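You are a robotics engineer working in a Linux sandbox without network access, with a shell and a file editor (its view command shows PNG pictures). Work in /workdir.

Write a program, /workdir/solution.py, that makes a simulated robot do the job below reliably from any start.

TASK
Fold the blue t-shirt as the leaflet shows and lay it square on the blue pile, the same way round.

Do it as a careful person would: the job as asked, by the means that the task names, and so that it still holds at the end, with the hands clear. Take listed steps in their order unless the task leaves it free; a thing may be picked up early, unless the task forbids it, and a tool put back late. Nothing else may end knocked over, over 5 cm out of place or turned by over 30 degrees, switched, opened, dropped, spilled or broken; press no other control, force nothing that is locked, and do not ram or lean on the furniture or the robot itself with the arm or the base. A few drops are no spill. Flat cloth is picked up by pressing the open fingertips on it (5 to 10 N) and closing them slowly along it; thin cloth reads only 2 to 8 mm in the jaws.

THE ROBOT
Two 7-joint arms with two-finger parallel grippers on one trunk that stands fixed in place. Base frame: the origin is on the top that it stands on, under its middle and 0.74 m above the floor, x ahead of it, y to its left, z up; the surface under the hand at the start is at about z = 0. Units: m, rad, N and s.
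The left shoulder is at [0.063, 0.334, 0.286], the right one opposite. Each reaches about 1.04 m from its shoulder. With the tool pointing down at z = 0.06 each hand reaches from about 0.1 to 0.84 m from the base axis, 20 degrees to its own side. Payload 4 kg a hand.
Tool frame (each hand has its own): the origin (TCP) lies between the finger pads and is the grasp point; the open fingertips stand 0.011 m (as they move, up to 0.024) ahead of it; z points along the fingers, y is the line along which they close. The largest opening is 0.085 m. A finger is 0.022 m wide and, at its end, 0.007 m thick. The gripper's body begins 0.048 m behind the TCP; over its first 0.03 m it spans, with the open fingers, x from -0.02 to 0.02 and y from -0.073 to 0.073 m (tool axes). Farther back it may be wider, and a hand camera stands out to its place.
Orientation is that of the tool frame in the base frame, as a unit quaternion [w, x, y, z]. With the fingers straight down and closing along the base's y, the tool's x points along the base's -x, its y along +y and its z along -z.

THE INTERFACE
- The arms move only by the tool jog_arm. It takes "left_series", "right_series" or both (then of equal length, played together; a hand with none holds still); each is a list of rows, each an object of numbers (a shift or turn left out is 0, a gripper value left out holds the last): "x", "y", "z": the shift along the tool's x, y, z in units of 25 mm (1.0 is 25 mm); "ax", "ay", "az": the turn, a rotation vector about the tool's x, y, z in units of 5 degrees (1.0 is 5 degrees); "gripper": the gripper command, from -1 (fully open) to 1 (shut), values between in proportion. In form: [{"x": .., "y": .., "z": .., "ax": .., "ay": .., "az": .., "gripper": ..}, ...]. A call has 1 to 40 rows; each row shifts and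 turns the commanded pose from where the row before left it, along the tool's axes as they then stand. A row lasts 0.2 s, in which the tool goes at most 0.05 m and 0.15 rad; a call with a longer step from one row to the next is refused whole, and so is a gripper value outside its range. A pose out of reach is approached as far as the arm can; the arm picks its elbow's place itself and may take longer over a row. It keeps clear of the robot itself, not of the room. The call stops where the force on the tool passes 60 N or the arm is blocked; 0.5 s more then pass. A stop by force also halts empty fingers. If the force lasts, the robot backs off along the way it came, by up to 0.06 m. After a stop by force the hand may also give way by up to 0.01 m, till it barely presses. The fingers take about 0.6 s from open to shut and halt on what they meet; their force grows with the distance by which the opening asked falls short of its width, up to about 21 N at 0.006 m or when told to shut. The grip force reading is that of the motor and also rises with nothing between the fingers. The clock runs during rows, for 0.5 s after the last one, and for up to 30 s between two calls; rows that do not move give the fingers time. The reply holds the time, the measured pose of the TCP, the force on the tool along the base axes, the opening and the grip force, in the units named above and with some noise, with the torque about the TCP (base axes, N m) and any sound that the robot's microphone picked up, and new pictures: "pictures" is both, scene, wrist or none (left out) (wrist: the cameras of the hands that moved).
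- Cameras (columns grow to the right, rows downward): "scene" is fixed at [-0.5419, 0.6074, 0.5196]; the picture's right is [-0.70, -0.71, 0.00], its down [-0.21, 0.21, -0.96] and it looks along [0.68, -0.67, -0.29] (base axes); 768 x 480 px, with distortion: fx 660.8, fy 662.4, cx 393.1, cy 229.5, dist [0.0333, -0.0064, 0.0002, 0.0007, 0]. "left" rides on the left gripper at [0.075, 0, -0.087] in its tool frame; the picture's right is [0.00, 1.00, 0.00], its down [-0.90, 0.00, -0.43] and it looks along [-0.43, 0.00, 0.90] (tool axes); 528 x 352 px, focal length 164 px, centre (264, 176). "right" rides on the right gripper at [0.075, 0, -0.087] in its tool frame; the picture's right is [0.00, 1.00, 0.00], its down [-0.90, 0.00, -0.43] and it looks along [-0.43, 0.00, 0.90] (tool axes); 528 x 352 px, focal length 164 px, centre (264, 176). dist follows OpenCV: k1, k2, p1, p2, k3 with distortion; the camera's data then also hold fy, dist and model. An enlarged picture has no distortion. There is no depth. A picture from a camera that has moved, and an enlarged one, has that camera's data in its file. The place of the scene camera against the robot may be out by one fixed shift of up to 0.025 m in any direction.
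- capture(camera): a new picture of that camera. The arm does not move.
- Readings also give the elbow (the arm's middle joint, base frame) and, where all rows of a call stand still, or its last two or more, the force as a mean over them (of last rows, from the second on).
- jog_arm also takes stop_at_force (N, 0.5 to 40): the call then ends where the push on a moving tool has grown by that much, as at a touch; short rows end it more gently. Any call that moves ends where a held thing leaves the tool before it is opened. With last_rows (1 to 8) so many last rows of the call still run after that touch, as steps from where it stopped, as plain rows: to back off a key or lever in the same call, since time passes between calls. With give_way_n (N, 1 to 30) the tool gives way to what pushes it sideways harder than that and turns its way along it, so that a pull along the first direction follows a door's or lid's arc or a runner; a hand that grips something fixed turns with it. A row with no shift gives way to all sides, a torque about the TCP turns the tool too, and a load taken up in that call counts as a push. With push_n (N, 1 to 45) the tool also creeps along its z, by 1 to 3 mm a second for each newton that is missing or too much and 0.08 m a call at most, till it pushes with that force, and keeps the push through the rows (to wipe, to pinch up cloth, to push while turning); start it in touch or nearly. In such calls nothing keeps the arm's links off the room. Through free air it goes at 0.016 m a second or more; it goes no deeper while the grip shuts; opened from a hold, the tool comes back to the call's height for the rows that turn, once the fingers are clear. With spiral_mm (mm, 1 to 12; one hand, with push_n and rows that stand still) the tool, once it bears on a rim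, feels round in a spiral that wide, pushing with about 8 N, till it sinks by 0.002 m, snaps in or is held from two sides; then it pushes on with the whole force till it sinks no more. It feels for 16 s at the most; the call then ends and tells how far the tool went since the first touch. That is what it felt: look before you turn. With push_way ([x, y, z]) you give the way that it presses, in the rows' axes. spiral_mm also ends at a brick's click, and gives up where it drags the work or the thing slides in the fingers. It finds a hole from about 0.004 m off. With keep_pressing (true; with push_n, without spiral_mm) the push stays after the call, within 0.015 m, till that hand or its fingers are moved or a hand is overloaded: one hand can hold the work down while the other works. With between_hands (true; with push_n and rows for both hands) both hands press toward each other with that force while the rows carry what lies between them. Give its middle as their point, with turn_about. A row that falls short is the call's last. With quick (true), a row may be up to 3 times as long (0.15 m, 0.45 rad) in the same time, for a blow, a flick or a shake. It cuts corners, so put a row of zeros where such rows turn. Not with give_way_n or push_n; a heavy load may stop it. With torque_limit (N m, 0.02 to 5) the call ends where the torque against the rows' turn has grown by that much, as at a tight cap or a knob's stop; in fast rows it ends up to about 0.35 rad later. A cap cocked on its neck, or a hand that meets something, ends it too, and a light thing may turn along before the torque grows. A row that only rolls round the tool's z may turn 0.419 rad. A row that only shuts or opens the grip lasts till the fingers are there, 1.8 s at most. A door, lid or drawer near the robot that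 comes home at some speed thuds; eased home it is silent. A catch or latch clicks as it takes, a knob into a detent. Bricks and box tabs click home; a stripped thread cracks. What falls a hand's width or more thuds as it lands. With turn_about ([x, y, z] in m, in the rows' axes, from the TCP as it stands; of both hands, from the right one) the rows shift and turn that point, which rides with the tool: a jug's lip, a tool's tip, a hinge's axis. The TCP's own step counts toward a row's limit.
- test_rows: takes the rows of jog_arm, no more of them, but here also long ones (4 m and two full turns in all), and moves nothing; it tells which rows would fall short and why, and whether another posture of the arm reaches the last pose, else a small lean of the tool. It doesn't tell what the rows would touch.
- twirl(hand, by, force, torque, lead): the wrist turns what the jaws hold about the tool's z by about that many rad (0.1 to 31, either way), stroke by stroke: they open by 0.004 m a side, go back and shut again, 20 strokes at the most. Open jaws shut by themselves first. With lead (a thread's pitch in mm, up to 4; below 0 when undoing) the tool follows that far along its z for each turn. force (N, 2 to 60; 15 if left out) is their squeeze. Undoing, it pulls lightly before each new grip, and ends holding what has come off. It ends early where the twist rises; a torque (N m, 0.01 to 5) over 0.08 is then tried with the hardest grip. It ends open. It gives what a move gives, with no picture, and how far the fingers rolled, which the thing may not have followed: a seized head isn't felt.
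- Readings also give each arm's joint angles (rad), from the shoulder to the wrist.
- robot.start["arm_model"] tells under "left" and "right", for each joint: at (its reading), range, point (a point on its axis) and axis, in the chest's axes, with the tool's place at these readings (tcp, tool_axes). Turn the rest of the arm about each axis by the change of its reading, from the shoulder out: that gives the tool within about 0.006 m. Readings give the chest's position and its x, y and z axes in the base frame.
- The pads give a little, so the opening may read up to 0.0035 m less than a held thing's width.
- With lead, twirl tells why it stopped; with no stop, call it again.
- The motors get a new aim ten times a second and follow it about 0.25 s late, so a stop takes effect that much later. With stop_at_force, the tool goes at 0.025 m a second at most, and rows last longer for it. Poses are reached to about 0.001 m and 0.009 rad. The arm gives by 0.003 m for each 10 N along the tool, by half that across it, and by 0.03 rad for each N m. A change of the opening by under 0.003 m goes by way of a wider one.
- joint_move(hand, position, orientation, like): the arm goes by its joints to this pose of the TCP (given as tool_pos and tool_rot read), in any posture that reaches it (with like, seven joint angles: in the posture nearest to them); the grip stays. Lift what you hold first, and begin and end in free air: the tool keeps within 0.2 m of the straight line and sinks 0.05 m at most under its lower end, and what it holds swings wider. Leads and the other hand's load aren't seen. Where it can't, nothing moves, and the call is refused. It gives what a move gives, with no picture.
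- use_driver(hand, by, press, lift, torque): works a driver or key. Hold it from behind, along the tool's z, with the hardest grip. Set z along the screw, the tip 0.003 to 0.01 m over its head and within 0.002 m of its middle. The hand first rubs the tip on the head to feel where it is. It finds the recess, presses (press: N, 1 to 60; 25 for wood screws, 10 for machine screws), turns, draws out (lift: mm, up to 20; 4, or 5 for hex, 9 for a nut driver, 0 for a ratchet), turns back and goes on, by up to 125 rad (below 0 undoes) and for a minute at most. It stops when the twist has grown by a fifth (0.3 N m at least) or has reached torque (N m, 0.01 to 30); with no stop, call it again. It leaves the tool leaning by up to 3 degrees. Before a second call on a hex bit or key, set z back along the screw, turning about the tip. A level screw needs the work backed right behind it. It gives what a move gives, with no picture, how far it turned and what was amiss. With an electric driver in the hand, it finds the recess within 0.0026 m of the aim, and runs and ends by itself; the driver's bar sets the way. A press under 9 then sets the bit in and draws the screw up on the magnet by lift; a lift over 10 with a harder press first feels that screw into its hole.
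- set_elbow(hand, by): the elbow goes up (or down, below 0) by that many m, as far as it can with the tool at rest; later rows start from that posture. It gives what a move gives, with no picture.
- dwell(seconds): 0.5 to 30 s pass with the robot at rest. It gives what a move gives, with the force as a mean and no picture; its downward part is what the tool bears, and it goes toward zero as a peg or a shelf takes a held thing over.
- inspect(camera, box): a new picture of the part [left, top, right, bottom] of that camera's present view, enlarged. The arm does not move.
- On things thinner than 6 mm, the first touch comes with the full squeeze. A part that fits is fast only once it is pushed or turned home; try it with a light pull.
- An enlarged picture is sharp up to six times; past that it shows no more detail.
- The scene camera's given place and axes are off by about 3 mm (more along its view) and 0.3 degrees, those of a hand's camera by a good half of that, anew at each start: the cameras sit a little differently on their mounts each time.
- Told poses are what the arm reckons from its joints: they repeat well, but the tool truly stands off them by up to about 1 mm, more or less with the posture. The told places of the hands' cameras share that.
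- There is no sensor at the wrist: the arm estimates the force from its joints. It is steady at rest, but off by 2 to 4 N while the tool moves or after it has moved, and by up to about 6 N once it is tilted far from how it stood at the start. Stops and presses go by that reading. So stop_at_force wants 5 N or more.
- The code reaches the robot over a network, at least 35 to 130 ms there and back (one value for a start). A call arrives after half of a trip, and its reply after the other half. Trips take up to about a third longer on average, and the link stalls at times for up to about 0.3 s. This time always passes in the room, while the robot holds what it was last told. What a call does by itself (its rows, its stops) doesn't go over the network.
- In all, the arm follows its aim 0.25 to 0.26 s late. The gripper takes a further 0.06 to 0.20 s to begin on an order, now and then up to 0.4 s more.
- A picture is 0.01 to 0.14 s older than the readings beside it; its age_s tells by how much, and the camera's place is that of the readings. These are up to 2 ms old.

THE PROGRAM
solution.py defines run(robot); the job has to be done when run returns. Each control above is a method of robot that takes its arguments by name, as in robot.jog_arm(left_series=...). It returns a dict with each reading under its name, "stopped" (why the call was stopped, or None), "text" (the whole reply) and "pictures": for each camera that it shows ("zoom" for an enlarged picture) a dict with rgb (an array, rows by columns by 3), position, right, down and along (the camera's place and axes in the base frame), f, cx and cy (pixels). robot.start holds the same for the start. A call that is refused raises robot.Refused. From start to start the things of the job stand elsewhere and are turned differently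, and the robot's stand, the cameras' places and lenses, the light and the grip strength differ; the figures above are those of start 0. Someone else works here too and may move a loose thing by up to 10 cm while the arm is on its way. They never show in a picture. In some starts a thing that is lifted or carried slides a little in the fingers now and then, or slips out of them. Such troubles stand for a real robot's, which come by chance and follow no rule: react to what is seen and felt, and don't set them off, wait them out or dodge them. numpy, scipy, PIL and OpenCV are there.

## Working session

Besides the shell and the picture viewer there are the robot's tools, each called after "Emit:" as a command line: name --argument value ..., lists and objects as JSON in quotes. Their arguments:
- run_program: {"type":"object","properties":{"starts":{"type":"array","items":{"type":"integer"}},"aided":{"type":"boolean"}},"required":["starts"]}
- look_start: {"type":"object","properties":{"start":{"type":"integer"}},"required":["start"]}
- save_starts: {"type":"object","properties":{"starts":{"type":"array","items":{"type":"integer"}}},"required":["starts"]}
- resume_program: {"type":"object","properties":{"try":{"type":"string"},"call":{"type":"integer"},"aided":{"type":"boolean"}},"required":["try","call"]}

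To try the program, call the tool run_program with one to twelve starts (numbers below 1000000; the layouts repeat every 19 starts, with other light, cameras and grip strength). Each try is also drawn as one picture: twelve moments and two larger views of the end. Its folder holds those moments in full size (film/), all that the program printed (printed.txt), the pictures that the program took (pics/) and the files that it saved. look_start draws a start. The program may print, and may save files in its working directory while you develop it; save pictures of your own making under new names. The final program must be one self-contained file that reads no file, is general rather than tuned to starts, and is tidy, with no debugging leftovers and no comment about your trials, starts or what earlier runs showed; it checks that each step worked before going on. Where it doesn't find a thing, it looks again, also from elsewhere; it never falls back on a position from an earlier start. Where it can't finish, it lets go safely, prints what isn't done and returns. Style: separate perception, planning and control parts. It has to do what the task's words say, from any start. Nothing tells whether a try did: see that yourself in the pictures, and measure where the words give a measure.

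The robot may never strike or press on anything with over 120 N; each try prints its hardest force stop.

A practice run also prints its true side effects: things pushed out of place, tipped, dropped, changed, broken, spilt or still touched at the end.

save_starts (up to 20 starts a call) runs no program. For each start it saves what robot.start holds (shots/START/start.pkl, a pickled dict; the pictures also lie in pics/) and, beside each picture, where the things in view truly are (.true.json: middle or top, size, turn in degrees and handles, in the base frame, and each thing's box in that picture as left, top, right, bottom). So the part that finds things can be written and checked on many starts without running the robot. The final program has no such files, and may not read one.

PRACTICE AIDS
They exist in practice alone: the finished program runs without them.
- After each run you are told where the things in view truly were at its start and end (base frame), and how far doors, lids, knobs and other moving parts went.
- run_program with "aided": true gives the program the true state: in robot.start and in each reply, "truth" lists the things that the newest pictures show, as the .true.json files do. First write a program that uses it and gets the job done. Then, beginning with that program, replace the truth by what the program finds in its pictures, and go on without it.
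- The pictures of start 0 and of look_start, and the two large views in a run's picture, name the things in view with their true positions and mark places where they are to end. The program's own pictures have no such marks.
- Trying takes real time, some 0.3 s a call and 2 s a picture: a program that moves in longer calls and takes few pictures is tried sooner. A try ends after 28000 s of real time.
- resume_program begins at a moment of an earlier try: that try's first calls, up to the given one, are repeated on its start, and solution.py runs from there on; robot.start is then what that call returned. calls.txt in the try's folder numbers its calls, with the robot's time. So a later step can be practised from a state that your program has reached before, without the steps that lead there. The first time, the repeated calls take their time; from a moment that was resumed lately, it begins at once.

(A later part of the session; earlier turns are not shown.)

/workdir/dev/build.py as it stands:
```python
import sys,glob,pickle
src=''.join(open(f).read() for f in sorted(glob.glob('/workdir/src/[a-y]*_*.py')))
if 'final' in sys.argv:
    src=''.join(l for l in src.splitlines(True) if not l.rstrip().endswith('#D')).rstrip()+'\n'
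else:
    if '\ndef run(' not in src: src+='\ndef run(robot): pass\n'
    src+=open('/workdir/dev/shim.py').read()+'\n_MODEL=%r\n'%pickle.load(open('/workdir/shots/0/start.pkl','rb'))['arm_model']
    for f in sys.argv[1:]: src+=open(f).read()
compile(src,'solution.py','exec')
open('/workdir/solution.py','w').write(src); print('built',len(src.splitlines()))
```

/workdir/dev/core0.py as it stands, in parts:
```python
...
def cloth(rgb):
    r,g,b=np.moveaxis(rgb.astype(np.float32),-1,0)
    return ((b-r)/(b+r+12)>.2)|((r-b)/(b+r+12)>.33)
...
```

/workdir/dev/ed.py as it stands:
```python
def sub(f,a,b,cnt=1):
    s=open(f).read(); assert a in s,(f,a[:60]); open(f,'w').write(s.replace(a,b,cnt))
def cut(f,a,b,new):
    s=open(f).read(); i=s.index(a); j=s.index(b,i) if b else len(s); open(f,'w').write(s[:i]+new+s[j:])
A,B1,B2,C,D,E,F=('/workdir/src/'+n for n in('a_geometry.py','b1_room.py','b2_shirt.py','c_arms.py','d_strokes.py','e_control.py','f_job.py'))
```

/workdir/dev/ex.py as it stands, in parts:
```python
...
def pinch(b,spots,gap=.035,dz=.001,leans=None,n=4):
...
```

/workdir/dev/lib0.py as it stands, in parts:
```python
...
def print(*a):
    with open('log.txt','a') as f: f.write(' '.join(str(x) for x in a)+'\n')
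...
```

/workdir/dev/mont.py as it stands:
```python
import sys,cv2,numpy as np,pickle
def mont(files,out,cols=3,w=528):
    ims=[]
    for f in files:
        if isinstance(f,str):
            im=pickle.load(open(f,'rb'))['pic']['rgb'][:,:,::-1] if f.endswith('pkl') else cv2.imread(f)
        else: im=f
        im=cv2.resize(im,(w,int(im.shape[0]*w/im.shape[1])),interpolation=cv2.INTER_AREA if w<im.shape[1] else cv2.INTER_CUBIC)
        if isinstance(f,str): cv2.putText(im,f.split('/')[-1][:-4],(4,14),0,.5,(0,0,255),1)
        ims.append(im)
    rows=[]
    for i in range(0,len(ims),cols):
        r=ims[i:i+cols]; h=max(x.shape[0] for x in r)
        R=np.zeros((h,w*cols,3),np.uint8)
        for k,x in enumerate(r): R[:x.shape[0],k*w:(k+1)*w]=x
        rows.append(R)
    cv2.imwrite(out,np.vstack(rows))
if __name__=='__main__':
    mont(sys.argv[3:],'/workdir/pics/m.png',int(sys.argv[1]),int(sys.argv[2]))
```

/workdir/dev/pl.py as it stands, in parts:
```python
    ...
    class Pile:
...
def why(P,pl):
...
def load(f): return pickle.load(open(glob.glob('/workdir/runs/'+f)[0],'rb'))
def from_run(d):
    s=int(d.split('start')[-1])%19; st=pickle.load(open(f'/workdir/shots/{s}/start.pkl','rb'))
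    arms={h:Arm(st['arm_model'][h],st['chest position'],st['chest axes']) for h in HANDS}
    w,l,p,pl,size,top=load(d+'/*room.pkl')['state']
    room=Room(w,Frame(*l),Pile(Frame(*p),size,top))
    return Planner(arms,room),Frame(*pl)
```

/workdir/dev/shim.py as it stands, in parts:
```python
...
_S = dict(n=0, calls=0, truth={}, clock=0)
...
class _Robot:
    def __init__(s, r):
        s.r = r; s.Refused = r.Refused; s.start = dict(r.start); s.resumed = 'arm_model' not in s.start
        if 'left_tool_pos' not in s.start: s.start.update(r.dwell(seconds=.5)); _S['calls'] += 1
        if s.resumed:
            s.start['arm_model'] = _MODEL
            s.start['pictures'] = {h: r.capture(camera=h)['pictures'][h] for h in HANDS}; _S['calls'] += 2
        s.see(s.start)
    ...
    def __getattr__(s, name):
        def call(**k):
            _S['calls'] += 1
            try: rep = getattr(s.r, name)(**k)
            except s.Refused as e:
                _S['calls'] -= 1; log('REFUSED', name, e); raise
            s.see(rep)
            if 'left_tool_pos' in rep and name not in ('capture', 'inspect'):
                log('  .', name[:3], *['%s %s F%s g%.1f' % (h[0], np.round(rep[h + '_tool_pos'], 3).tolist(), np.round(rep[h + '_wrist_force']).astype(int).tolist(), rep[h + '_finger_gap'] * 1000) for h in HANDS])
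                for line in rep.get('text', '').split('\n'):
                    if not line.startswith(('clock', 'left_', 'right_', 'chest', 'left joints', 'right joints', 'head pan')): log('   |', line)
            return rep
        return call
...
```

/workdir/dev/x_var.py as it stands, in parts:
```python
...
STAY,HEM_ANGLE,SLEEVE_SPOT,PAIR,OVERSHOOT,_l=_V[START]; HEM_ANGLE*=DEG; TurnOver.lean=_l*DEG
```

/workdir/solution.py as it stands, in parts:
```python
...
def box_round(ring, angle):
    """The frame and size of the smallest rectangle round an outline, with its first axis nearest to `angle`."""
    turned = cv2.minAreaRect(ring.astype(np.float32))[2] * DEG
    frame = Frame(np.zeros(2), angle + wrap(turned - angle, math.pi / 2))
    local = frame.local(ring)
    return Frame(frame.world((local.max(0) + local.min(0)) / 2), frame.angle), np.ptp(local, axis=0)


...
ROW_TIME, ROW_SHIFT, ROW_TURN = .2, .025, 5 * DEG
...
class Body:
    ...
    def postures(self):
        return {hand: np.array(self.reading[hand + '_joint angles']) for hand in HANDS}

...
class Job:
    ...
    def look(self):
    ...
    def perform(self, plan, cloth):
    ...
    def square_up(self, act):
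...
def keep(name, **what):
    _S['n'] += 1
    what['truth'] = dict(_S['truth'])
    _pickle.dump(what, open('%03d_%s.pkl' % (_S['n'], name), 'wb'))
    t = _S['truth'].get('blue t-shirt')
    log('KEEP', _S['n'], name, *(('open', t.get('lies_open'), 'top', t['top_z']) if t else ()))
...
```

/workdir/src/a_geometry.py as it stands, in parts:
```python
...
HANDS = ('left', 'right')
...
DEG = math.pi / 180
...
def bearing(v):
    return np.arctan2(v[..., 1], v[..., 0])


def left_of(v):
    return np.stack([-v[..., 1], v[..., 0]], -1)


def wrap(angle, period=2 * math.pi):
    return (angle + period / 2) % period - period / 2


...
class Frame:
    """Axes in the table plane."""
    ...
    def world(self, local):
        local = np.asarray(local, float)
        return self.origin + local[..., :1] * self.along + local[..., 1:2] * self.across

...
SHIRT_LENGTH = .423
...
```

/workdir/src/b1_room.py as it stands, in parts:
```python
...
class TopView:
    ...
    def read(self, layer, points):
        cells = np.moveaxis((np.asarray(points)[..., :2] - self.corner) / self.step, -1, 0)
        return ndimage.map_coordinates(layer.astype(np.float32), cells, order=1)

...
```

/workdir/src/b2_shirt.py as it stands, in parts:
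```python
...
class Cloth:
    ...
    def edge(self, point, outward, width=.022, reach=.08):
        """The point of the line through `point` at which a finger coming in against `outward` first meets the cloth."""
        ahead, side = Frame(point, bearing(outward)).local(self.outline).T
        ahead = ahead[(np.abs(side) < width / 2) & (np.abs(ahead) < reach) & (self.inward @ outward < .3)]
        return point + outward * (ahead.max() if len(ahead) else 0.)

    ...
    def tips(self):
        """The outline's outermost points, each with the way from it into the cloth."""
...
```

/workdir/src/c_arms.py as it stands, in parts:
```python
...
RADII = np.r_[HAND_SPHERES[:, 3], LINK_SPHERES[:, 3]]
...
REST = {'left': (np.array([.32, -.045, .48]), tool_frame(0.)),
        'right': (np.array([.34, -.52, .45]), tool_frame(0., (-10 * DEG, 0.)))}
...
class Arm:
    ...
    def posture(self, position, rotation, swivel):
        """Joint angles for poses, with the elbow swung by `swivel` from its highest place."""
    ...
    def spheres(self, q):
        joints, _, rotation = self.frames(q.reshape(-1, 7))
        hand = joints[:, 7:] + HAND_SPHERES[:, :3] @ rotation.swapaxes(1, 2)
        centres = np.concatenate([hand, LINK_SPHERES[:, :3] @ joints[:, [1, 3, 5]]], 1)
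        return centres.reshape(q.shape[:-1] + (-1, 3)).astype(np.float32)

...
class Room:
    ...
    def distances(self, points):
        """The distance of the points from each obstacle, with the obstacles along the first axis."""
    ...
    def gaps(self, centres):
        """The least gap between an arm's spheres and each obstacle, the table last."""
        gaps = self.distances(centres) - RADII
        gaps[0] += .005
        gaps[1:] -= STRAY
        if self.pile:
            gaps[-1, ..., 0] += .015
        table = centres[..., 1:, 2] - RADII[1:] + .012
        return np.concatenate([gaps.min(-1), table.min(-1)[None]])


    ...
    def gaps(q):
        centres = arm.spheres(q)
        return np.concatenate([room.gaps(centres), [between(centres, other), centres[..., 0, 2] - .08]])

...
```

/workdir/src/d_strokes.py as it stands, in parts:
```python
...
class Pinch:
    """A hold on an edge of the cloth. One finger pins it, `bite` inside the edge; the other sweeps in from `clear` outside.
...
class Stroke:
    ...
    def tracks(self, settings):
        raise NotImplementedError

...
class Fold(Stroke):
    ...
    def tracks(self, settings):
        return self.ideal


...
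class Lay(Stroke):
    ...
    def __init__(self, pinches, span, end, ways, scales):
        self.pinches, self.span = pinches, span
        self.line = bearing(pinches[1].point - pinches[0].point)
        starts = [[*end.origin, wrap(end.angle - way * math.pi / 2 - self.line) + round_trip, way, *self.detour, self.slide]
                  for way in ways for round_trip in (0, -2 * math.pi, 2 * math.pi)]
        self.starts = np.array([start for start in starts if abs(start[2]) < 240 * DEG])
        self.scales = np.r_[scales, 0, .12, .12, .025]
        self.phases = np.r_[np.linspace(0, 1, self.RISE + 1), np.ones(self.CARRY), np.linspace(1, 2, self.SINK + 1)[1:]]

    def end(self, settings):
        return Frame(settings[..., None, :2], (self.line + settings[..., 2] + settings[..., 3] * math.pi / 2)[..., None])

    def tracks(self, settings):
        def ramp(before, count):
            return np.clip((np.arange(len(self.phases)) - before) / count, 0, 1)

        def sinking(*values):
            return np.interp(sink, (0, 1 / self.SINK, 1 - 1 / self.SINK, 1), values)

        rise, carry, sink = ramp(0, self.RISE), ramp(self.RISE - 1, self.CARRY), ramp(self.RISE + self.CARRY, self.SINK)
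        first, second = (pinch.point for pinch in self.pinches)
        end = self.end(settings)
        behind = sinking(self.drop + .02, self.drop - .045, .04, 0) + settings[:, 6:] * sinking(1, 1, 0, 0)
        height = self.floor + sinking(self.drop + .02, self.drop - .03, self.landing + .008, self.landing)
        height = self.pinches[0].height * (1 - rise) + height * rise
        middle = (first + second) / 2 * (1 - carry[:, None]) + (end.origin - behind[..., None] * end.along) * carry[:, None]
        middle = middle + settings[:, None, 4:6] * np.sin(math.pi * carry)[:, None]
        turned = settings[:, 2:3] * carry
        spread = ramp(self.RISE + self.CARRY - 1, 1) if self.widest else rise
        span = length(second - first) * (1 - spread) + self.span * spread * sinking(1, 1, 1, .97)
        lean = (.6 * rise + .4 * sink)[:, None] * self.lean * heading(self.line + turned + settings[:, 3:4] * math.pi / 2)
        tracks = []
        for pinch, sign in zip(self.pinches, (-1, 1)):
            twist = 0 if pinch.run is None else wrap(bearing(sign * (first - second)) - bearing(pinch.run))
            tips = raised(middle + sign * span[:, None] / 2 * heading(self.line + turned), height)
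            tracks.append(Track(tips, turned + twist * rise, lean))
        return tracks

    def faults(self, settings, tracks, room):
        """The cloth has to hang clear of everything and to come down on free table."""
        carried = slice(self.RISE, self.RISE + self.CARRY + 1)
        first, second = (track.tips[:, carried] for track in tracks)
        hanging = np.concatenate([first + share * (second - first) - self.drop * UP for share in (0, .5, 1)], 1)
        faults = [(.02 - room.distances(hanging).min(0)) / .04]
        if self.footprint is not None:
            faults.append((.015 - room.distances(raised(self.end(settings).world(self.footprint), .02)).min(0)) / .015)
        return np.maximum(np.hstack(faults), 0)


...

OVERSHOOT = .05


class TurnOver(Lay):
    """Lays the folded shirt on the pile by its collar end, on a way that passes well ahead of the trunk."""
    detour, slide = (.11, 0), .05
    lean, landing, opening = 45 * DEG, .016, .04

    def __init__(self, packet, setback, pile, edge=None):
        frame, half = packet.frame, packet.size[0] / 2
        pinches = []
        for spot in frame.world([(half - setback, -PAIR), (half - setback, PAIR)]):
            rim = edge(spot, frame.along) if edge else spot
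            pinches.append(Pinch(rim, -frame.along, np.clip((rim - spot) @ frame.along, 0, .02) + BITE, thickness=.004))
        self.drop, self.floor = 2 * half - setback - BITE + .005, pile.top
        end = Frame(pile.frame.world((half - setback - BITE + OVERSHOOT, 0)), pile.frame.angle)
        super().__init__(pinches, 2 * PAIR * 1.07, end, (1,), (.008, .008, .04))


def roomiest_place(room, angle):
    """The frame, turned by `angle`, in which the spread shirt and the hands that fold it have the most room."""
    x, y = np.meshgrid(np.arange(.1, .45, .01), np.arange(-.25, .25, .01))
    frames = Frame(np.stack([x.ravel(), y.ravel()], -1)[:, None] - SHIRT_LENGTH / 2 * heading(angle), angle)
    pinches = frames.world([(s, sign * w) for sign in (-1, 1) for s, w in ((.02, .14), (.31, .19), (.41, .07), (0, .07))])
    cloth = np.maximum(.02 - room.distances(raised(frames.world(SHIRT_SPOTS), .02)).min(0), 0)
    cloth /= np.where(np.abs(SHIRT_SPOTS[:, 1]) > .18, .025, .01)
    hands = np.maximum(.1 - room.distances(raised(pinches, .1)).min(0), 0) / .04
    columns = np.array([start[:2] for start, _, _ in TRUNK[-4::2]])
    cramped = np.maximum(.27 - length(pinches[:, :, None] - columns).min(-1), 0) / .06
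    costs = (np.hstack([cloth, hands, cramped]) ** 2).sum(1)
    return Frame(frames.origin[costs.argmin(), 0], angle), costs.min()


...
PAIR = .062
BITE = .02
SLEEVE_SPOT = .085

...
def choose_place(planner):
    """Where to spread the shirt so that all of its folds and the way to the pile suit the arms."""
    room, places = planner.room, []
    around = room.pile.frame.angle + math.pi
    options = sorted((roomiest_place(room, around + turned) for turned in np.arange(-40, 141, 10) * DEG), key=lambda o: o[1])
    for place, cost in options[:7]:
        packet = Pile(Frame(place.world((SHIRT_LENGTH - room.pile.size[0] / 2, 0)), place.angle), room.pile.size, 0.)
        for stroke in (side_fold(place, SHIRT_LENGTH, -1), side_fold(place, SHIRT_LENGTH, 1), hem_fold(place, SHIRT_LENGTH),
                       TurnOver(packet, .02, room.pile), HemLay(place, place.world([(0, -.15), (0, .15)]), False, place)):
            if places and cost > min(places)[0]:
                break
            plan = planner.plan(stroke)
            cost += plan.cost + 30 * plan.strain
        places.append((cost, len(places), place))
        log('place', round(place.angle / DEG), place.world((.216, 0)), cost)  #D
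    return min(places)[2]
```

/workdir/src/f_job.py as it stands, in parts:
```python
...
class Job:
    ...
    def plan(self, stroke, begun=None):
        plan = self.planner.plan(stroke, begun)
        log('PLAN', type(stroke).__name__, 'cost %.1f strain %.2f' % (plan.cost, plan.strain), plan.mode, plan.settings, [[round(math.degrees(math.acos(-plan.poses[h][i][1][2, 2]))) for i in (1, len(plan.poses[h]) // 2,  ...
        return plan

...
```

```bash
cd /workdir
python - <<'E'
exec(open('dev/ed.py').read())
sub(C,"        gaps[0] += .005\n","")
sub(D,"""        self.line = bearing(pinches[1].point - pinches[0].point)
        starts = [[*end.origin, wrap(""","""        self.goal = end
        self.line = bearing(pinches[1].point - pinches[0].point if span else left_of(pinches[0].inward))
        starts = [[0, 0, wrap(""")
sub(D,"return Frame(settings[..., None, :2], (self.line","return Frame(self.goal.world(settings[..., None, :2]), (self.line")
sub(D,"first, second = (pinch.point for pinch in self.pinches)","first, second = self.pinches[0].point, self.pinches[-1].point")
sub(D,"first, second = (track.tips[:, carried] for track in tracks)","first, second = tracks[0].tips[:, carried], tracks[-1].tips[:, carried]")
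cut(D,"OVERSHOOT = .05","def roomiest_place",'''class TurnOver(Lay):
    """Lays the folded shirt on the pile by its crease, which the hands hold at `spots` from its middle."""
    slide = .03
    lean, landing, opening = 40 * DEG, .012, .04

    def __init__(self, packet, spots, pile, edge=None):
        frame, half = packet.frame, packet.size[0] / 2
        pinches = [Pinch(edge(spot, -frame.along) if edge else spot, frame.along, BITE, .008, .003)
                   for spot in frame.world([(-half, w) for w in spots])]
        self.drop, self.floor = 2 * half - BITE + .005, pile.top
        end = Frame(pile.frame.world((BITE - half, 0)), pile.frame.angle + math.pi)
        super().__init__(pinches, np.ptp(spots) * 1.03, end, (-1,), (.02 if len(spots) > 1 else .002, .002, .01))


''')
sub(D,"TurnOver(packet, .02, room.pile)","TurnOver(packet, [0], room.pile)")
sub(D,"BITE = .02\n","BITE = .025\n")
sub('dev/shim.py',"for h in HANDS])\n                for line","for h in HANDS])\n                open('q.txt', 'a').write(repr((_S['calls'], [rep[h + '_joint angles'] for h in HANDS])) + '\\n')\n                for line")
E
cat > dev/t10.py <<'E'
exec(open('/workdir/dev/pl.py').read())
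for s in (53,54,43,39,45,49,66,46,41,38,51,56):
    P,place=from_run('025_start%d'%s); pile=P.room.pile
    packet=Pile(Frame(place.world((SHIRT_LENGTH-.11,0)),place.angle),np.array([.22,.19]),0.)
    for spots in ([0],[-.06,.06]):
        pl=P.plan(TurnOver(packet,spots,pile))
        print(s,len(spots),'cost %.1f strain %.2f'%(pl.cost,pl.strain),list(pl.pinches),pl.settings,[[round(math.degrees(math.acos(-pl.poses[h][i][1][2, 2]))) for i in (1, len(pl.poses[h]) // 2, -2)] for h in pl.pinches],why(P,pl))
E
python dev/t10.py
```

```text
53 1 cost 6.2 strain 0.08 ['right'] [ 0.    0.    0.   -1.    0.    0.    0.03] [[7, 24, 40]] arms20@0
53 2 cost 19.8 strain 0.06 ['left', 'right'] [-0.016 -0.    -0.001 -1.     0.001  0.001  0.035] [[7, 19, 36], [6, 27, 38]] l:trunk20@21 l:far0.983@22 r:pile19@20 arms19@1
54 1 cost 5.4 strain 0.07 ['right'] [ 0.     0.    -0.873 -1.     0.     0.     0.03 ] [[10, 32, 40]] arms20@0
54 2 cost 18.0 strain 0.10 ['left', 'right'] [-0.017  0.    -0.873 -1.     0.011 -0.026  0.034] [[7, 29, 26], [6, 31, 39]] l:trunk19@21 l:far0.984@22 r:pile18@20 arms19@1
43 1 cost 4.7 strain 0.07 ['right'] [ 0.     0.    -1.047 -1.     0.     0.     0.03 ] [[7, 36, 40]] arms20@0
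43 2 cost 10.7 strain 0.05 ['left', 'right'] [-0.015  0.    -1.048 -1.    -0.016 -0.02   0.031] [[8, 32, 27], [6, 29, 37]] l:trunk19@21 l:far0.983@22 r:pile19@20 arms20@1
39 1 cost 5.0 strain 0.08 ['right'] [-0.     0.    -0.873 -1.     0.     0.     0.03 ] [[5, 24, 40]] r:q4 0.08@19 arms20@0
39 2 cost 7.4 strain 0.08 ['left', 'right'] [-0.013  0.    -0.873 -1.     0.013  0.014  0.03 ] [[4, 34, 22], [11, 29, 37]] l:trunk18@1 l:far0.982@22 r:pile19@20 arms19@1
45 1 cost 8.1 strain 0.08 ['right'] [-0.     0.    -0.698 -1.     0.073 -0.023  0.033] [[10, 35, 36]] r:trunk19@20 arms20@1
45 2 cost 508.2 strain 2.05 ['right', 'left'] [ 0.068 -0.013 -0.677 -1.     0.151 -0.077  0.058] [[17, 50, 77], [11, 49, 53]] l:trunk-21@18 l:far0.990@16 r:trunk13@20 r:q4 0.06@6 arms1@20
49 1 cost 7.3 strain 0.08 ['right'] [ 0.     0.    -1.745 -1.     0.014 -0.008  0.029] [[14, 46, 40]] r:q4 0.08@7 arms19@2
49 2 cost 185.1 strain 1.04 ['left', 'right'] [ 0.006  0.008 -1.761 -1.    -0.029  0.091  0.052] [[24, 44, 26], [4, 16, 66]] l:trunk-1@17 l:far0.991@18 r:pile9@19 arms14@17
66 1 cost 4.9 strain 0.08 ['right'] [ 0.     0.    -0.698 -1.     0.     0.     0.03 ] [[4, 24, 40]] 
66 2 cost 14.6 strain 0.11 ['left', 'right'] [-0.007 -0.    -0.699 -1.     0.003  0.005  0.03 ] [[8, 47, 38], [16, 24, 40]] l:trunk18@1 l:far0.982@22 r:pile20@20 arms18@1
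46 1 cost 5.4 strain 0.07 ['right'] [ 0.     0.    -1.222 -1.     0.     0.     0.03 ] [[9, 24, 40]] r:q4 0.08@1
46 2 cost 47.2 strain 0.29 ['left', 'right'] [-0.038 -0.001 -1.22  -1.    -0.013 -0.01   0.071] [[15, 28, 50], [22, 38, 36]] l:trunk14@3 l:far0.984@15 r:pile20@20 arms19@1
41 1 cost 7.4 strain 0.07 ['right'] [-0.     0.    -1.222 -1.     0.06  -0.017  0.032] [[7, 37, 37]] r:trunk20@20 r:q4 0.08@8 arms20@1
41 2 cost 76.2 strain 0.72 ['left', 'right'] [-0.001  0.005 -1.237 -1.    -0.01   0.081  0.072] [[7, 48, 32], [21, 37, 54]] l:trunk6@16 l:q4 0.07@1 l:far0.987@17 r:trunk18@20 r:wall019@0 r:pile18@19 r:q4 0.08@8 arms17@1
38 1 cost 10.1 strain 0.27 ['right'] [-0.     0.    -1.047 -1.     0.035 -0.021  0.03 ] [[11, 50, 40]] r:q4 0.07@7 arms15@2
38 2 cost 622.9 strain 2.30 ['left', 'right'] [ 0.017  0.    -1.048 -1.    -0.089  0.045  0.039] [[16, 49, 53], [13, 16, 27]] l:trunk-26@18 l:far0.981@12 r:wall114@21 arms-19@18
51 1 cost 6.2 strain 0.08 ['right'] [ 0.     0.    -0.349 -1.     0.     0.     0.03 ] [[11, 24, 40]] arms20@0
51 2 cost 15.4 strain 0.04 ['left', 'right'] [-0.011 -0.    -0.35  -1.     0.     0.001  0.031] [[7, 31, 38], [6, 26, 39]] l:trunk20@21 l:far0.983@22 r:pile19@20 arms19@1
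56 1 cost 4.7 strain 0.07 ['right'] [ 0.     0.    -0.175 -1.     0.     0.     0.03 ] [[6, 24, 40]] arms20@0
56 2 cost 23.5 strain 0.12 ['left', 'right'] [-0.016 -0.    -0.175 -1.     0.017 -0.048  0.034] [[7, 45, 50], [6, 21, 39]] l:trunk20@21 l:far0.983@20 r:leaf18@1 r:pile18@20 arms18@1
```

```bash
cd /workdir && cat > dev/mkx.py <<'E'
# usage: mkx.py RUN body.py  -> builds solution.py for a resume, with job.room restored
import sys,subprocess,pickle,glob,numpy as np
run=sys.argv[1]
w,l,p,pl,size,top=pickle.load(open(glob.glob('/workdir/runs/%s/*room.pkl'%run)[0],'rb'))['state']
fr=lambda f:'Frame(np.array(%r),%r)'%(np.array(f[0]).tolist(),float(f[1]))
open('/tmp/x_head.py','w').write('''
def resumed(robot):
    job=Job(robot); r=job.room
    r.walls=[(np.array(n),o) for n,o in %r]; r.leaflet=%s; r.pile=Pile(%s,np.array(%r),%r); job.place=job.frame=%s
    keep('room',pics=[],state=(r.walls, *[(f.origin, f.angle) for f in (r.leaflet, r.pile.frame, job.place)], r.pile.size, r.pile.top))
    return job
'''%([(np.array(n).tolist(),float(o)) for n,o in w],fr(l),fr(p),np.array(size).tolist(),float(top),fr(pl)))
subprocess.run(['python','/workdir/dev/build.py','/tmp/x_head.py']+sys.argv[2:])
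E
cat > dev/x_t1.py <<'E'
def experiment(robot):
    job=resumed(robot); body=job.body
    job.cloth=job.look()
    out=[]
    p0,R0=body.aims['left']
    for y in (0,-.04,.04,-.08,.08):
        for z in (.05,.12,.18,.24,.3):
            d=(np.array([.22,y,z])-p0)@R0/ROW_SHIFT; s=np.array([-.006,0,0])@R0/ROW_SHIFT
            rep=robot.test_rows(left_series=[dict(x=d[0],y=d[1],z=d[2])]+[dict(x=s[0],y=s[1],z=s[2])]*39)
            out.append((y,z,rep['text']))
    keep('probe',out=out,q=body.postures())
    job.packet=Pile(*box_round(job.cloth.outline,job.frame.angle),0.)
    job.perform(job.plan(TurnOver(job.packet,[0],job.room.pile,job.cloth.edge)),job.cloth)
    job.square_up(False)
E
python dev/mkx.py 025_start53 dev/x_t1.py
```

```text
built 1574
```

Emit:
resume_program --try "025_start53" --call 116 --aided true

```text
start 53: the program ran to its end; ended at 322 s after 0 calls; force stops 0; side effects: none; picture: runs/026_start53/film.png
truly, at the start (base frame, m): blue t-shirt middle [0.223, -0.116, 0.026], its own corners (two of the hem, then the upper outer ends) [[0.239, -0.106, 0.001], [0.173, -0.099, 0.001], [0.131, -0.094, 0.005], [0.321, -0.108, 0.001]], the middle of its top edge [0.131, -0.047, 0.001], 24% lying open; folded blue t-shirt middle [0.391, -0.494, 0.052], turned -28.0 degrees; folded blue t-shirt middle [0.398, -0.485, 0.031], turned -27.0 degrees; folded blue t-shirt middle [0.389, -0.486, 0.01], turned -29.0 degrees; leaflet middle [0.718, -0.286, 0.133], turned -47.0 degrees
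truly, at the end (base frame, m): blue t-shirt middle [0.3, -0.206, 0.013], its own corners (two of the hem, then the upper outer ends) [[0.222, -0.301, 0.006], [0.31, -0.32, 0.008], [0.314, -0.247, 0.015], [0.278, -0.193, 0.014]], the middle of its top edge [0.261, -0.308, 0.002], 27% lying open; folded blue t-shirt middle [0.391, -0.494, 0.052], turned -28.0 degrees; folded blue t-shirt middle [0.398, -0.485, 0.031], turned -27.0 degrees; folded blue t-shirt middle [0.389, -0.486, 0.01], turned -29.0 degrees
```

```bash
cd /workdir; cat runs/026_start53/log.txt; cat runs/026_start53/printed.txt; ls runs/026_start53
```

```text
[0 t322 r1246] CRASH run ~ try: (experiment if 'experiment' in globals() else _run)(robot) ~ File "solution.py", line 1562, in experiment ~ job=resumed(robot); body=job.body ~ File "solution.py", line 1557, in resumed ~ job=Job(robot); r=job.room ~ File "solution.py", line 1235, in __init__ ~ self.body = Body(robot) ~ File "solution.py", line 1116, in __init__ ~ self.mounts = {hand: self.mount(hand, robot.start['pictures'][hand]) for hand in HANDS} ~ KeyError: 'left'
[0 t322 r1246] END
calls.txt
film
film.png
log.txt
printed.txt
solution.py
```

```bash
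cd /workdir && python - <<'E'
exec(open('dev/ed.py').read())
sub('dev/shim.py',"s.resumed = 'arm_model' not in s.start","s.resumed = 'arm_model' not in s.start or len(s.start.get('pictures') or {}) < 3")
E
python dev/mkx.py 025_start53 dev/x_t1.py
```

```text
built 1574
```

Emit:
resume_program --try "025_start53" --call 116 --aided true

```text
start 53: the program ran to its end; ended at 356 s after 47 calls; force stops 0; side effects: none; picture: runs/027_start53/film.png
truly, at the start (base frame, m): blue t-shirt middle [0.223, -0.116, 0.026], its own corners (two of the hem, then the upper outer ends) [[0.239, -0.106, 0.001], [0.173, -0.099, 0.001], [0.131, -0.094, 0.005], [0.321, -0.108, 0.001]], the middle of its top edge [0.131, -0.047, 0.001], 24% lying open; folded blue t-shirt middle [0.391, -0.494, 0.052], turned -28.0 degrees; folded blue t-shirt middle [0.398, -0.485, 0.031], turned -27.0 degrees; folded blue t-shirt middle [0.389, -0.486, 0.01], turned -29.0 degrees; leaflet middle [0.718, -0.286, 0.133], turned -47.0 degrees
truly, at the end (base frame, m): blue t-shirt middle [0.398, -0.479, 0.078], its own corners (two of the hem, then the upper outer ends) [[0.434, -0.375, 0.056], [0.474, -0.429, 0.076], [0.429, -0.479, 0.079], [0.352, -0.345, 0.029]], the middle of its top edge [0.457, -0.406, 0.066], 26% lying open; folded blue t-shirt middle [0.39, -0.496, 0.052], turned -28.0 degrees; folded blue t-shirt middle [0.396, -0.487, 0.031], turned -26.0 degrees; folded blue t-shirt middle [0.388, -0.488, 0.01], turned -29.0 degrees
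```

```bash
cd /workdir; grep -v "   |" runs/027_start53/log.txt | cut -c1-220 | tail -32; python dev/v.py -w 1 -n 3 -p 600 runs/027_start53/*_{hang,held,final}.pkl
```

```text
[2 t322 r3] KEEP 1 room open 0.27 top 0.042
[2 t322 r3] travel []
[4 t322 r4] KEEP 2 look open 0.27 top 0.042
[29 t322 r28] KEEP 3 probe open 0.27 top 0.042
[29 t322 r31] PLAN TurnOver cost 5.2 strain 0.08 [1.0, 1.0, 1.0] [0.0, 0.0, -0.108, -1.0, 0.0, 0.0, 0.03] [[0, 0, 0], [7, 24, 40]]
[29 t322 r31] travel ['right']
[30 t333 r44]   . joi l [0.32, -0.045, 0.48] F[0, -3, 0] g85.1 r [0.342, -0.134, 0.141] F[2, 0, -1] g85.1
[31 t334 r46]   . jog l [0.32, -0.045, 0.48] F[1, -3, 0] g85.1 r [0.341, -0.12, 0.081] F[0, 1, -1] g33.1
[32 t334 r47] KEEP 4 hover open 0.27 top 0.042
[32 t334 r47] hover agree 0.989 -0.001
[33 t336 r58]   . jog l [0.32, -0.045, 0.48] F[1, -2, 0] g85.1 r [0.335, -0.121, 0.027] F[1, 1, 1] g33.1
[34 t337 r84]   . jog l [0.32, -0.045, 0.48] F[2, -2, 0] g85.1 r [0.331, -0.132, 0.029] F[1, 2, 2] g6.0
[35 t343 r177]   . jog l [0.32, -0.045, 0.48] F[2, -2, 0] g85.1 r [0.331, -0.132, 0.029] F[1, 2, 2] g6.0
[35 t343 r177] dev 0.017 0.019
[36 t346 r216]   . jog l [0.32, -0.045, 0.48] F[2, -2, 0] g85.1 r [0.374, -0.226, 0.297] F[-2, 2, -2] g3.7
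[36 t346 r216] dev 0.017 0.133
[37 t347 r239]   . jog l [0.32, -0.045, 0.48] F[1, -2, -1] g85.1 r [0.46, -0.357, 0.296] F[-3, 3, -1] g3.7
[40 t347 r246] KEEP 5 hang open 0.13 top 0.29
[40 t347 r246] dev 0.017 0.086
[41 t350 r306]   . jog l [0.32, -0.045, 0.48] F[0, -1, -2] g85.1 r [0.345, -0.582, 0.088] F[-2, 6, 2] g3.9
[42 t350 r309] KEEP 6 held open 0.26 top 0.113
[43 t352 r345]   . jog l [0.32, -0.045, 0.48] F[0, -1, -2] g85.1 r [0.345, -0.582, 0.089] F[-2, 3, 2] g40.5
[43 t352 r345] dev 0.017 0.091
[44 t353 r358]   . jog l [0.32, -0.045, 0.48] F[1, -1, -2] g85.1 r [0.325, -0.623, 0.188] F[-3, 4, -2] g40.0
[44 t353 r358] travel ['right']
[45 t356 r366]   . joi l [0.32, -0.045, 0.48] F[0, 0, -1] g85.1 r [0.337, -0.467, 0.33] F[-1, 1, -2] g40.0
[47 t356 r368] KEEP 7 final open 0.26 top 0.113
[47 t356 r368] ONPILE [0.016, -0.017] -10
[47 t356 r368] END
```

View /workdir/pics/m.png

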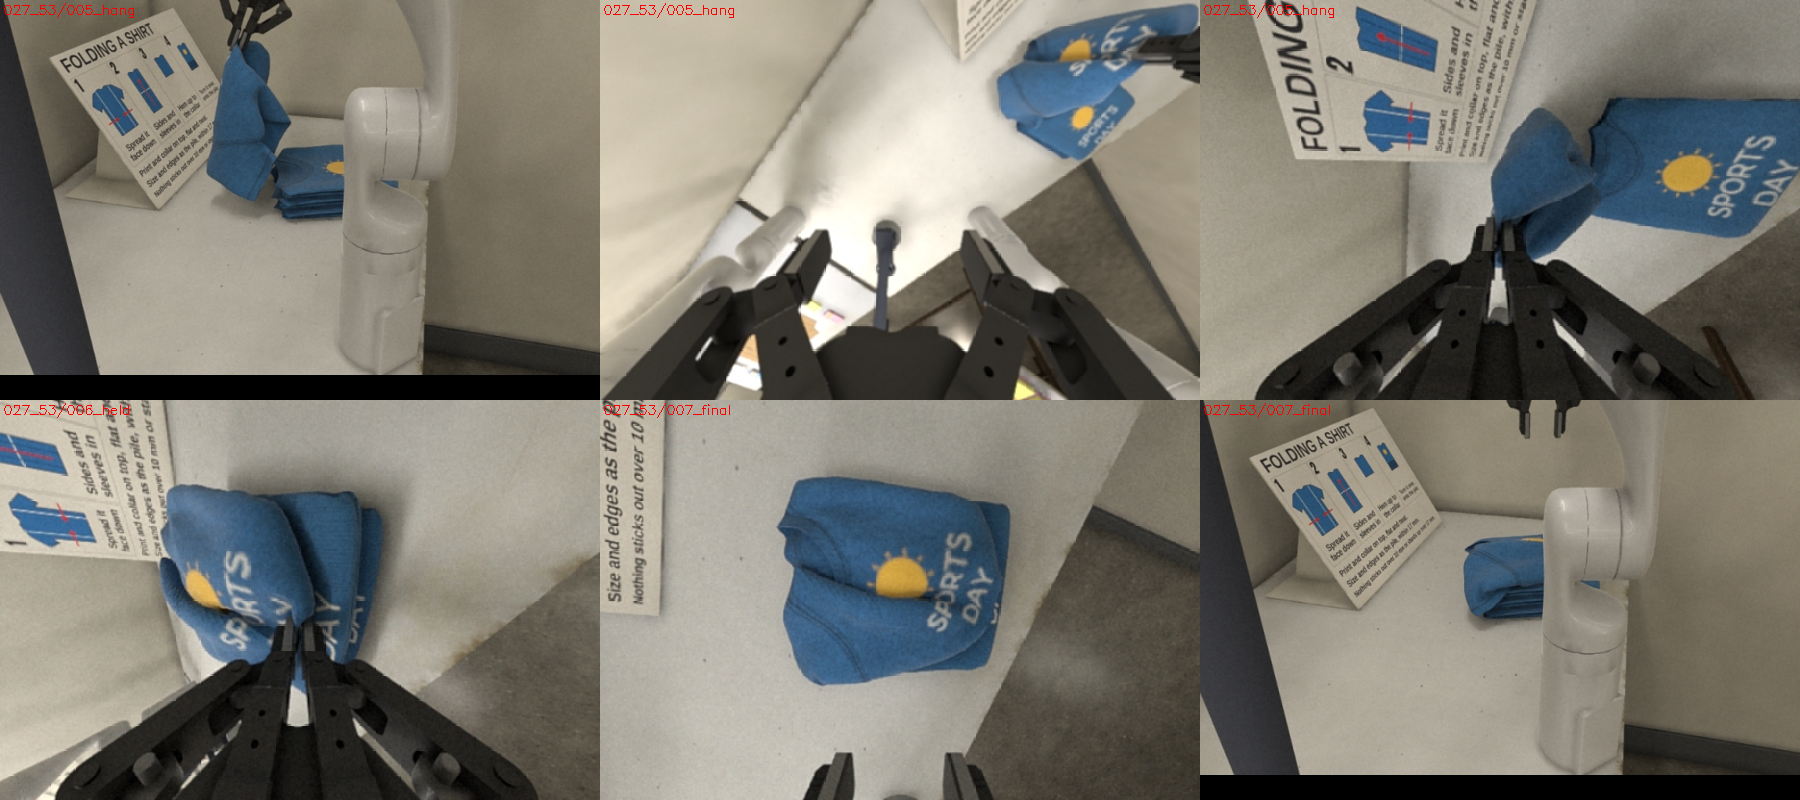

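```bash
cd /workdir && grep -E "^\[3[3-6]" runs/027_start53/log.txt | grep "|"; tail -22 runs/027_start53/calls.txt | head -12 | tr '\n' ';'; python - <<'E'
exec(open('/workdir/dev/pl.py').read())
import re
d=load('027_start53/*probe.pkl'); P,place=from_run('025_start53'); a=P.arms['left']
print(d['out'][0][2][:600])
for y,z,t in d['out']:
    m=re.search(r'row[s]? (\d+)',t)
    if not m: print(y,z,'free'); continue
    n=int(m.group(1)); x=.22-.006*(n-1)
    q=a.posture(np.array([[x,y,z]]),REST['left'][1][None],np.zeros(1)); c=a.spheres(q)
    g=P.room.distances(c)[0]-RADII
    print(y,z,'x %.3f'%x,'gap %.0f'%(g.min()*1000),'sphere',g.argmin(), re.findall(r'the arm would [a-z\' ]+|joint[a-z0-9 ]+',t)[:1])
E
cat > dev/x_t1.py <<'E'
def experiment(robot):
    job=resumed(robot); body=job.body
    job.cloth=job.look()
    job.packet=Pile(*box_round(job.cloth.outline,job.frame.angle),0.)
    job.perform(job.plan(TurnOver(job.packet,[-.06,.06],job.room.pile,job.cloth.edge)),job.cloth)
    job.square_up(False)
E
sed -i 's/(.02 if len(spots) > 1 else .002, .002, .01)/(.004, .002, .01)/' src/d_strokes.py
python dev/mkx.py 025_start53 dev/x_t1.py
```

```text
142 324.2 s test_rows;143 324.3 s test_rows;144 324.4 s test_rows;145 324.4 s test_rows;146 332.8 s joint_move;147 334.0 s jog_arm;148 334.0 s capture;149 335.5 s jog_arm;150 337.4 s jog_arm;151 343.0 s jog_arm;152 345.6 s jog_arm;153 347.1 s jog_arm;left hand would fall short: row 28, 29, 30, 31, 32, 33, 34, 35, 36, 37, 38, 39, 40 (row 28: the arm would meet the robot's body; short by 0.008 m and 0.0 rad; no clear posture reaches the last pose from here)
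0 0.05 x 0.058 gap -19 sphere 1 ["the arm would meet the robot's body"]
0 0.12 x 0.040 gap -33 sphere 0 ["the arm would meet the robot's body"]
0 0.18 x 0.028 gap 4 sphere 7 ["the arm would meet the robot's body"]
0 0.24 x 0.010 gap 9 sphere 7 ["the arm would meet the robot's body"]
0 0.3 x -0.002 gap 20 sphere 7 ["the arm would meet the robot's body"]
-0.04 0.05 x 0.058 gap -31 sphere 4 ["the arm would meet the robot's body"]
-0.04 0.12 x 0.022 gap -11 sphere 2 ["the arm would meet the robot's body"]
-0.04 0.18 x 0.010 gap -1 sphere 2 ["the arm would meet the robot's body"]
-0.04 0.24 x -0.008 gap 4 sphere 2 ["the arm would meet the robot's body"]
-0.04 0.3 free
0.04 0.05 x 0.064 gap -28 sphere 3 ["the arm would meet the robot's body"]
0.04 0.12 x 0.022 gap -11 sphere 1 ["the arm would meet the robot's body"]
0.04 0.18 x 0.010 gap -1 sphere 1 ["the arm would meet the robot's body"]
0.04 0.24 x -0.008 gap 4 sphere 1 ["the arm would meet the robot's body"]
0.04 0.3 free
-0.08 0.05 x 0.052 gap -15 sphere 4 ["the arm would meet the robot's body"]
-0.08 0.12 x 0.010 gap 1 sphere 4 ["the arm would meet the robot's body"]
-0.08 0.18 x -0.002 gap 9 sphere 4 ["the arm would meet the robot's body"]
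-0.08 0.24 free
-0.08 0.3 free
0.08 0.05 x 0.052 gap -15 sphere 3 ["the arm would meet the robot's body"]
0.08 0.12 x 0.010 gap 1 sphere 3 ["the arm would meet the robot's body"]
0.08 0.18 x -0.002 gap 9 sphere 3 ["the arm would meet the robot's body"]
0.08 0.24 free
0.08 0.3 free
built 1566
```

Emit:
resume_program --try "025_start53" --call 116 --aided true

```text
start 53: the program ran to its end; ended at 376 s after 26 calls; force stops 0; side effects: none; picture: runs/028_start53/film.png
truly, at the start (base frame, m): blue t-shirt middle [0.223, -0.116, 0.026], its own corners (two of the hem, then the upper outer ends) [[0.239, -0.106, 0.001], [0.173, -0.099, 0.001], [0.131, -0.094, 0.005], [0.321, -0.108, 0.001]], the middle of its top edge [0.131, -0.047, 0.001], 24% lying open; folded blue t-shirt middle [0.391, -0.494, 0.052], turned -28.0 degrees; folded blue t-shirt middle [0.398, -0.485, 0.031], turned -27.0 degrees; folded blue t-shirt middle [0.389, -0.486, 0.01], turned -29.0 degrees; leaflet middle [0.718, -0.286, 0.133], turned -47.0 degrees
truly, at the end (base frame, m): blue t-shirt middle [0.393, -0.494, 0.077], its own corners (two of the hem, then the upper outer ends) [[0.384, -0.38, 0.067], [0.489, -0.437, 0.067], [0.447, -0.468, 0.07], [0.373, -0.48, 0.075]], the middle of its top edge [0.444, -0.391, 0.061], 28% lying open; folded blue t-shirt middle [0.393, -0.496, 0.052], turned -30.0 degrees; folded blue t-shirt middle [0.399, -0.486, 0.031], turned -28.0 degrees; folded blue t-shirt middle [0.39, -0.487, 0.01], turned -30.0 degrees
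```

```bash
cd /workdir; cat runs/028_start53/log.txt | cut -c1-220 | tail -27; python dev/v.py -w 1 -n 4 -p 480 runs/028_start53/*_{hang,held,final}.pkl
```

```text
[5 t336 r25]   . joi l [0.261, -0.103, 0.141] F[2, 0, -1] g85.1 r [0.34, -0.52, 0.45] F[-1, 1, -1] g85.1
[6 t342 r34]   . joi l [0.261, -0.103, 0.141] F[2, 1, 0] g85.1 r [0.396, -0.157, 0.141] F[0, 0, -3] g85.1
[7 t343 r37]   . jog l [0.271, -0.094, 0.081] F[0, -2, 0] g32.9 r [0.395, -0.144, 0.08] F[1, 1, -2] g32.9
[8 t343 r38] KEEP 3 hover open 0.27 top 0.042
[8 t343 r38] hover agree 0.904 0.003
[9 t343 r39] KEEP 4 hover open 0.27 top 0.042
[9 t343 r39] hover agree 0.987 -0.001
[10 t344 r64]   . jog l [0.272, -0.103, 0.03] F[-1, 1, 4] g32.9 r [0.39, -0.146, 0.03] F[-1, 0, 8] g33.1
[11 t346 r125]   . jog l [0.269, -0.115, 0.032] F[2, 2, 6] g8.5 r [0.387, -0.156, 0.032] F[0, 5, 10] g8.7
[12 t352 r298]   . jog l [0.269, -0.115, 0.032] F[2, 2, 5] g8.5 r [0.387, -0.155, 0.032] F[1, 5, 10] g8.7
[12 t352 r298] dev 0.021 0.047
[13 t355 r370]   . jog l [0.325, -0.222, 0.303] F[1, -2, 0] g7.1 r [0.442, -0.284, 0.297] F[-2, 4, -2] g7.1
[13 t355 r370] dev 0.039 0.142
[14 t356 r398]   . jog l [0.402, -0.312, 0.302] F[0, -2, 0] g7.1 r [0.516, -0.38, 0.297] F[-4, 4, -2] g7.1
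[17 t356 r406] KEEP 5 hang open 0.09 top 0.299
[17 t356 r406] dev 0.052 0.113
[18 t359 r480]   . jog l [0.292, -0.528, 0.099] F[3, 1, 1] g7.1 r [0.399, -0.609, 0.089] F[-2, 5, 2] g7.6
[20 t359 r491] KEEP 6 held open 0.27 top 0.101
[21 t360 r529]   . jog l [0.292, -0.529, 0.097] F[1, -1, 0] g40.0 r [0.398, -0.609, 0.089] F[-1, 5, 2] g40.7
[21 t360 r529] dev 0.03 0.107
[22 t362 r558]   . jog l [0.27, -0.526, 0.197] F[2, 0, -2] g40.0 r [0.377, -0.65, 0.19] F[-1, 3, -2] g40.5
[22 t362 r559] travel ['left', 'right']
[23 t372 r571]   . joi l [0.32, -0.045, 0.48] F[0, 0, 1] g40.0 r [0.377, -0.649, 0.189] F[-3, 3, -1] g40.5
[24 t375 r574]   . joi l [0.32, -0.045, 0.48] F[-1, 1, 1] g40.0 r [0.337, -0.467, 0.33] F[1, 1, -3] g40.5
[26 t375 r578] KEEP 7 final open 0.28 top 0.099
[26 t375 r578] ONPILE [0.026, 0.006] 1
[26 t375 r578] END
```

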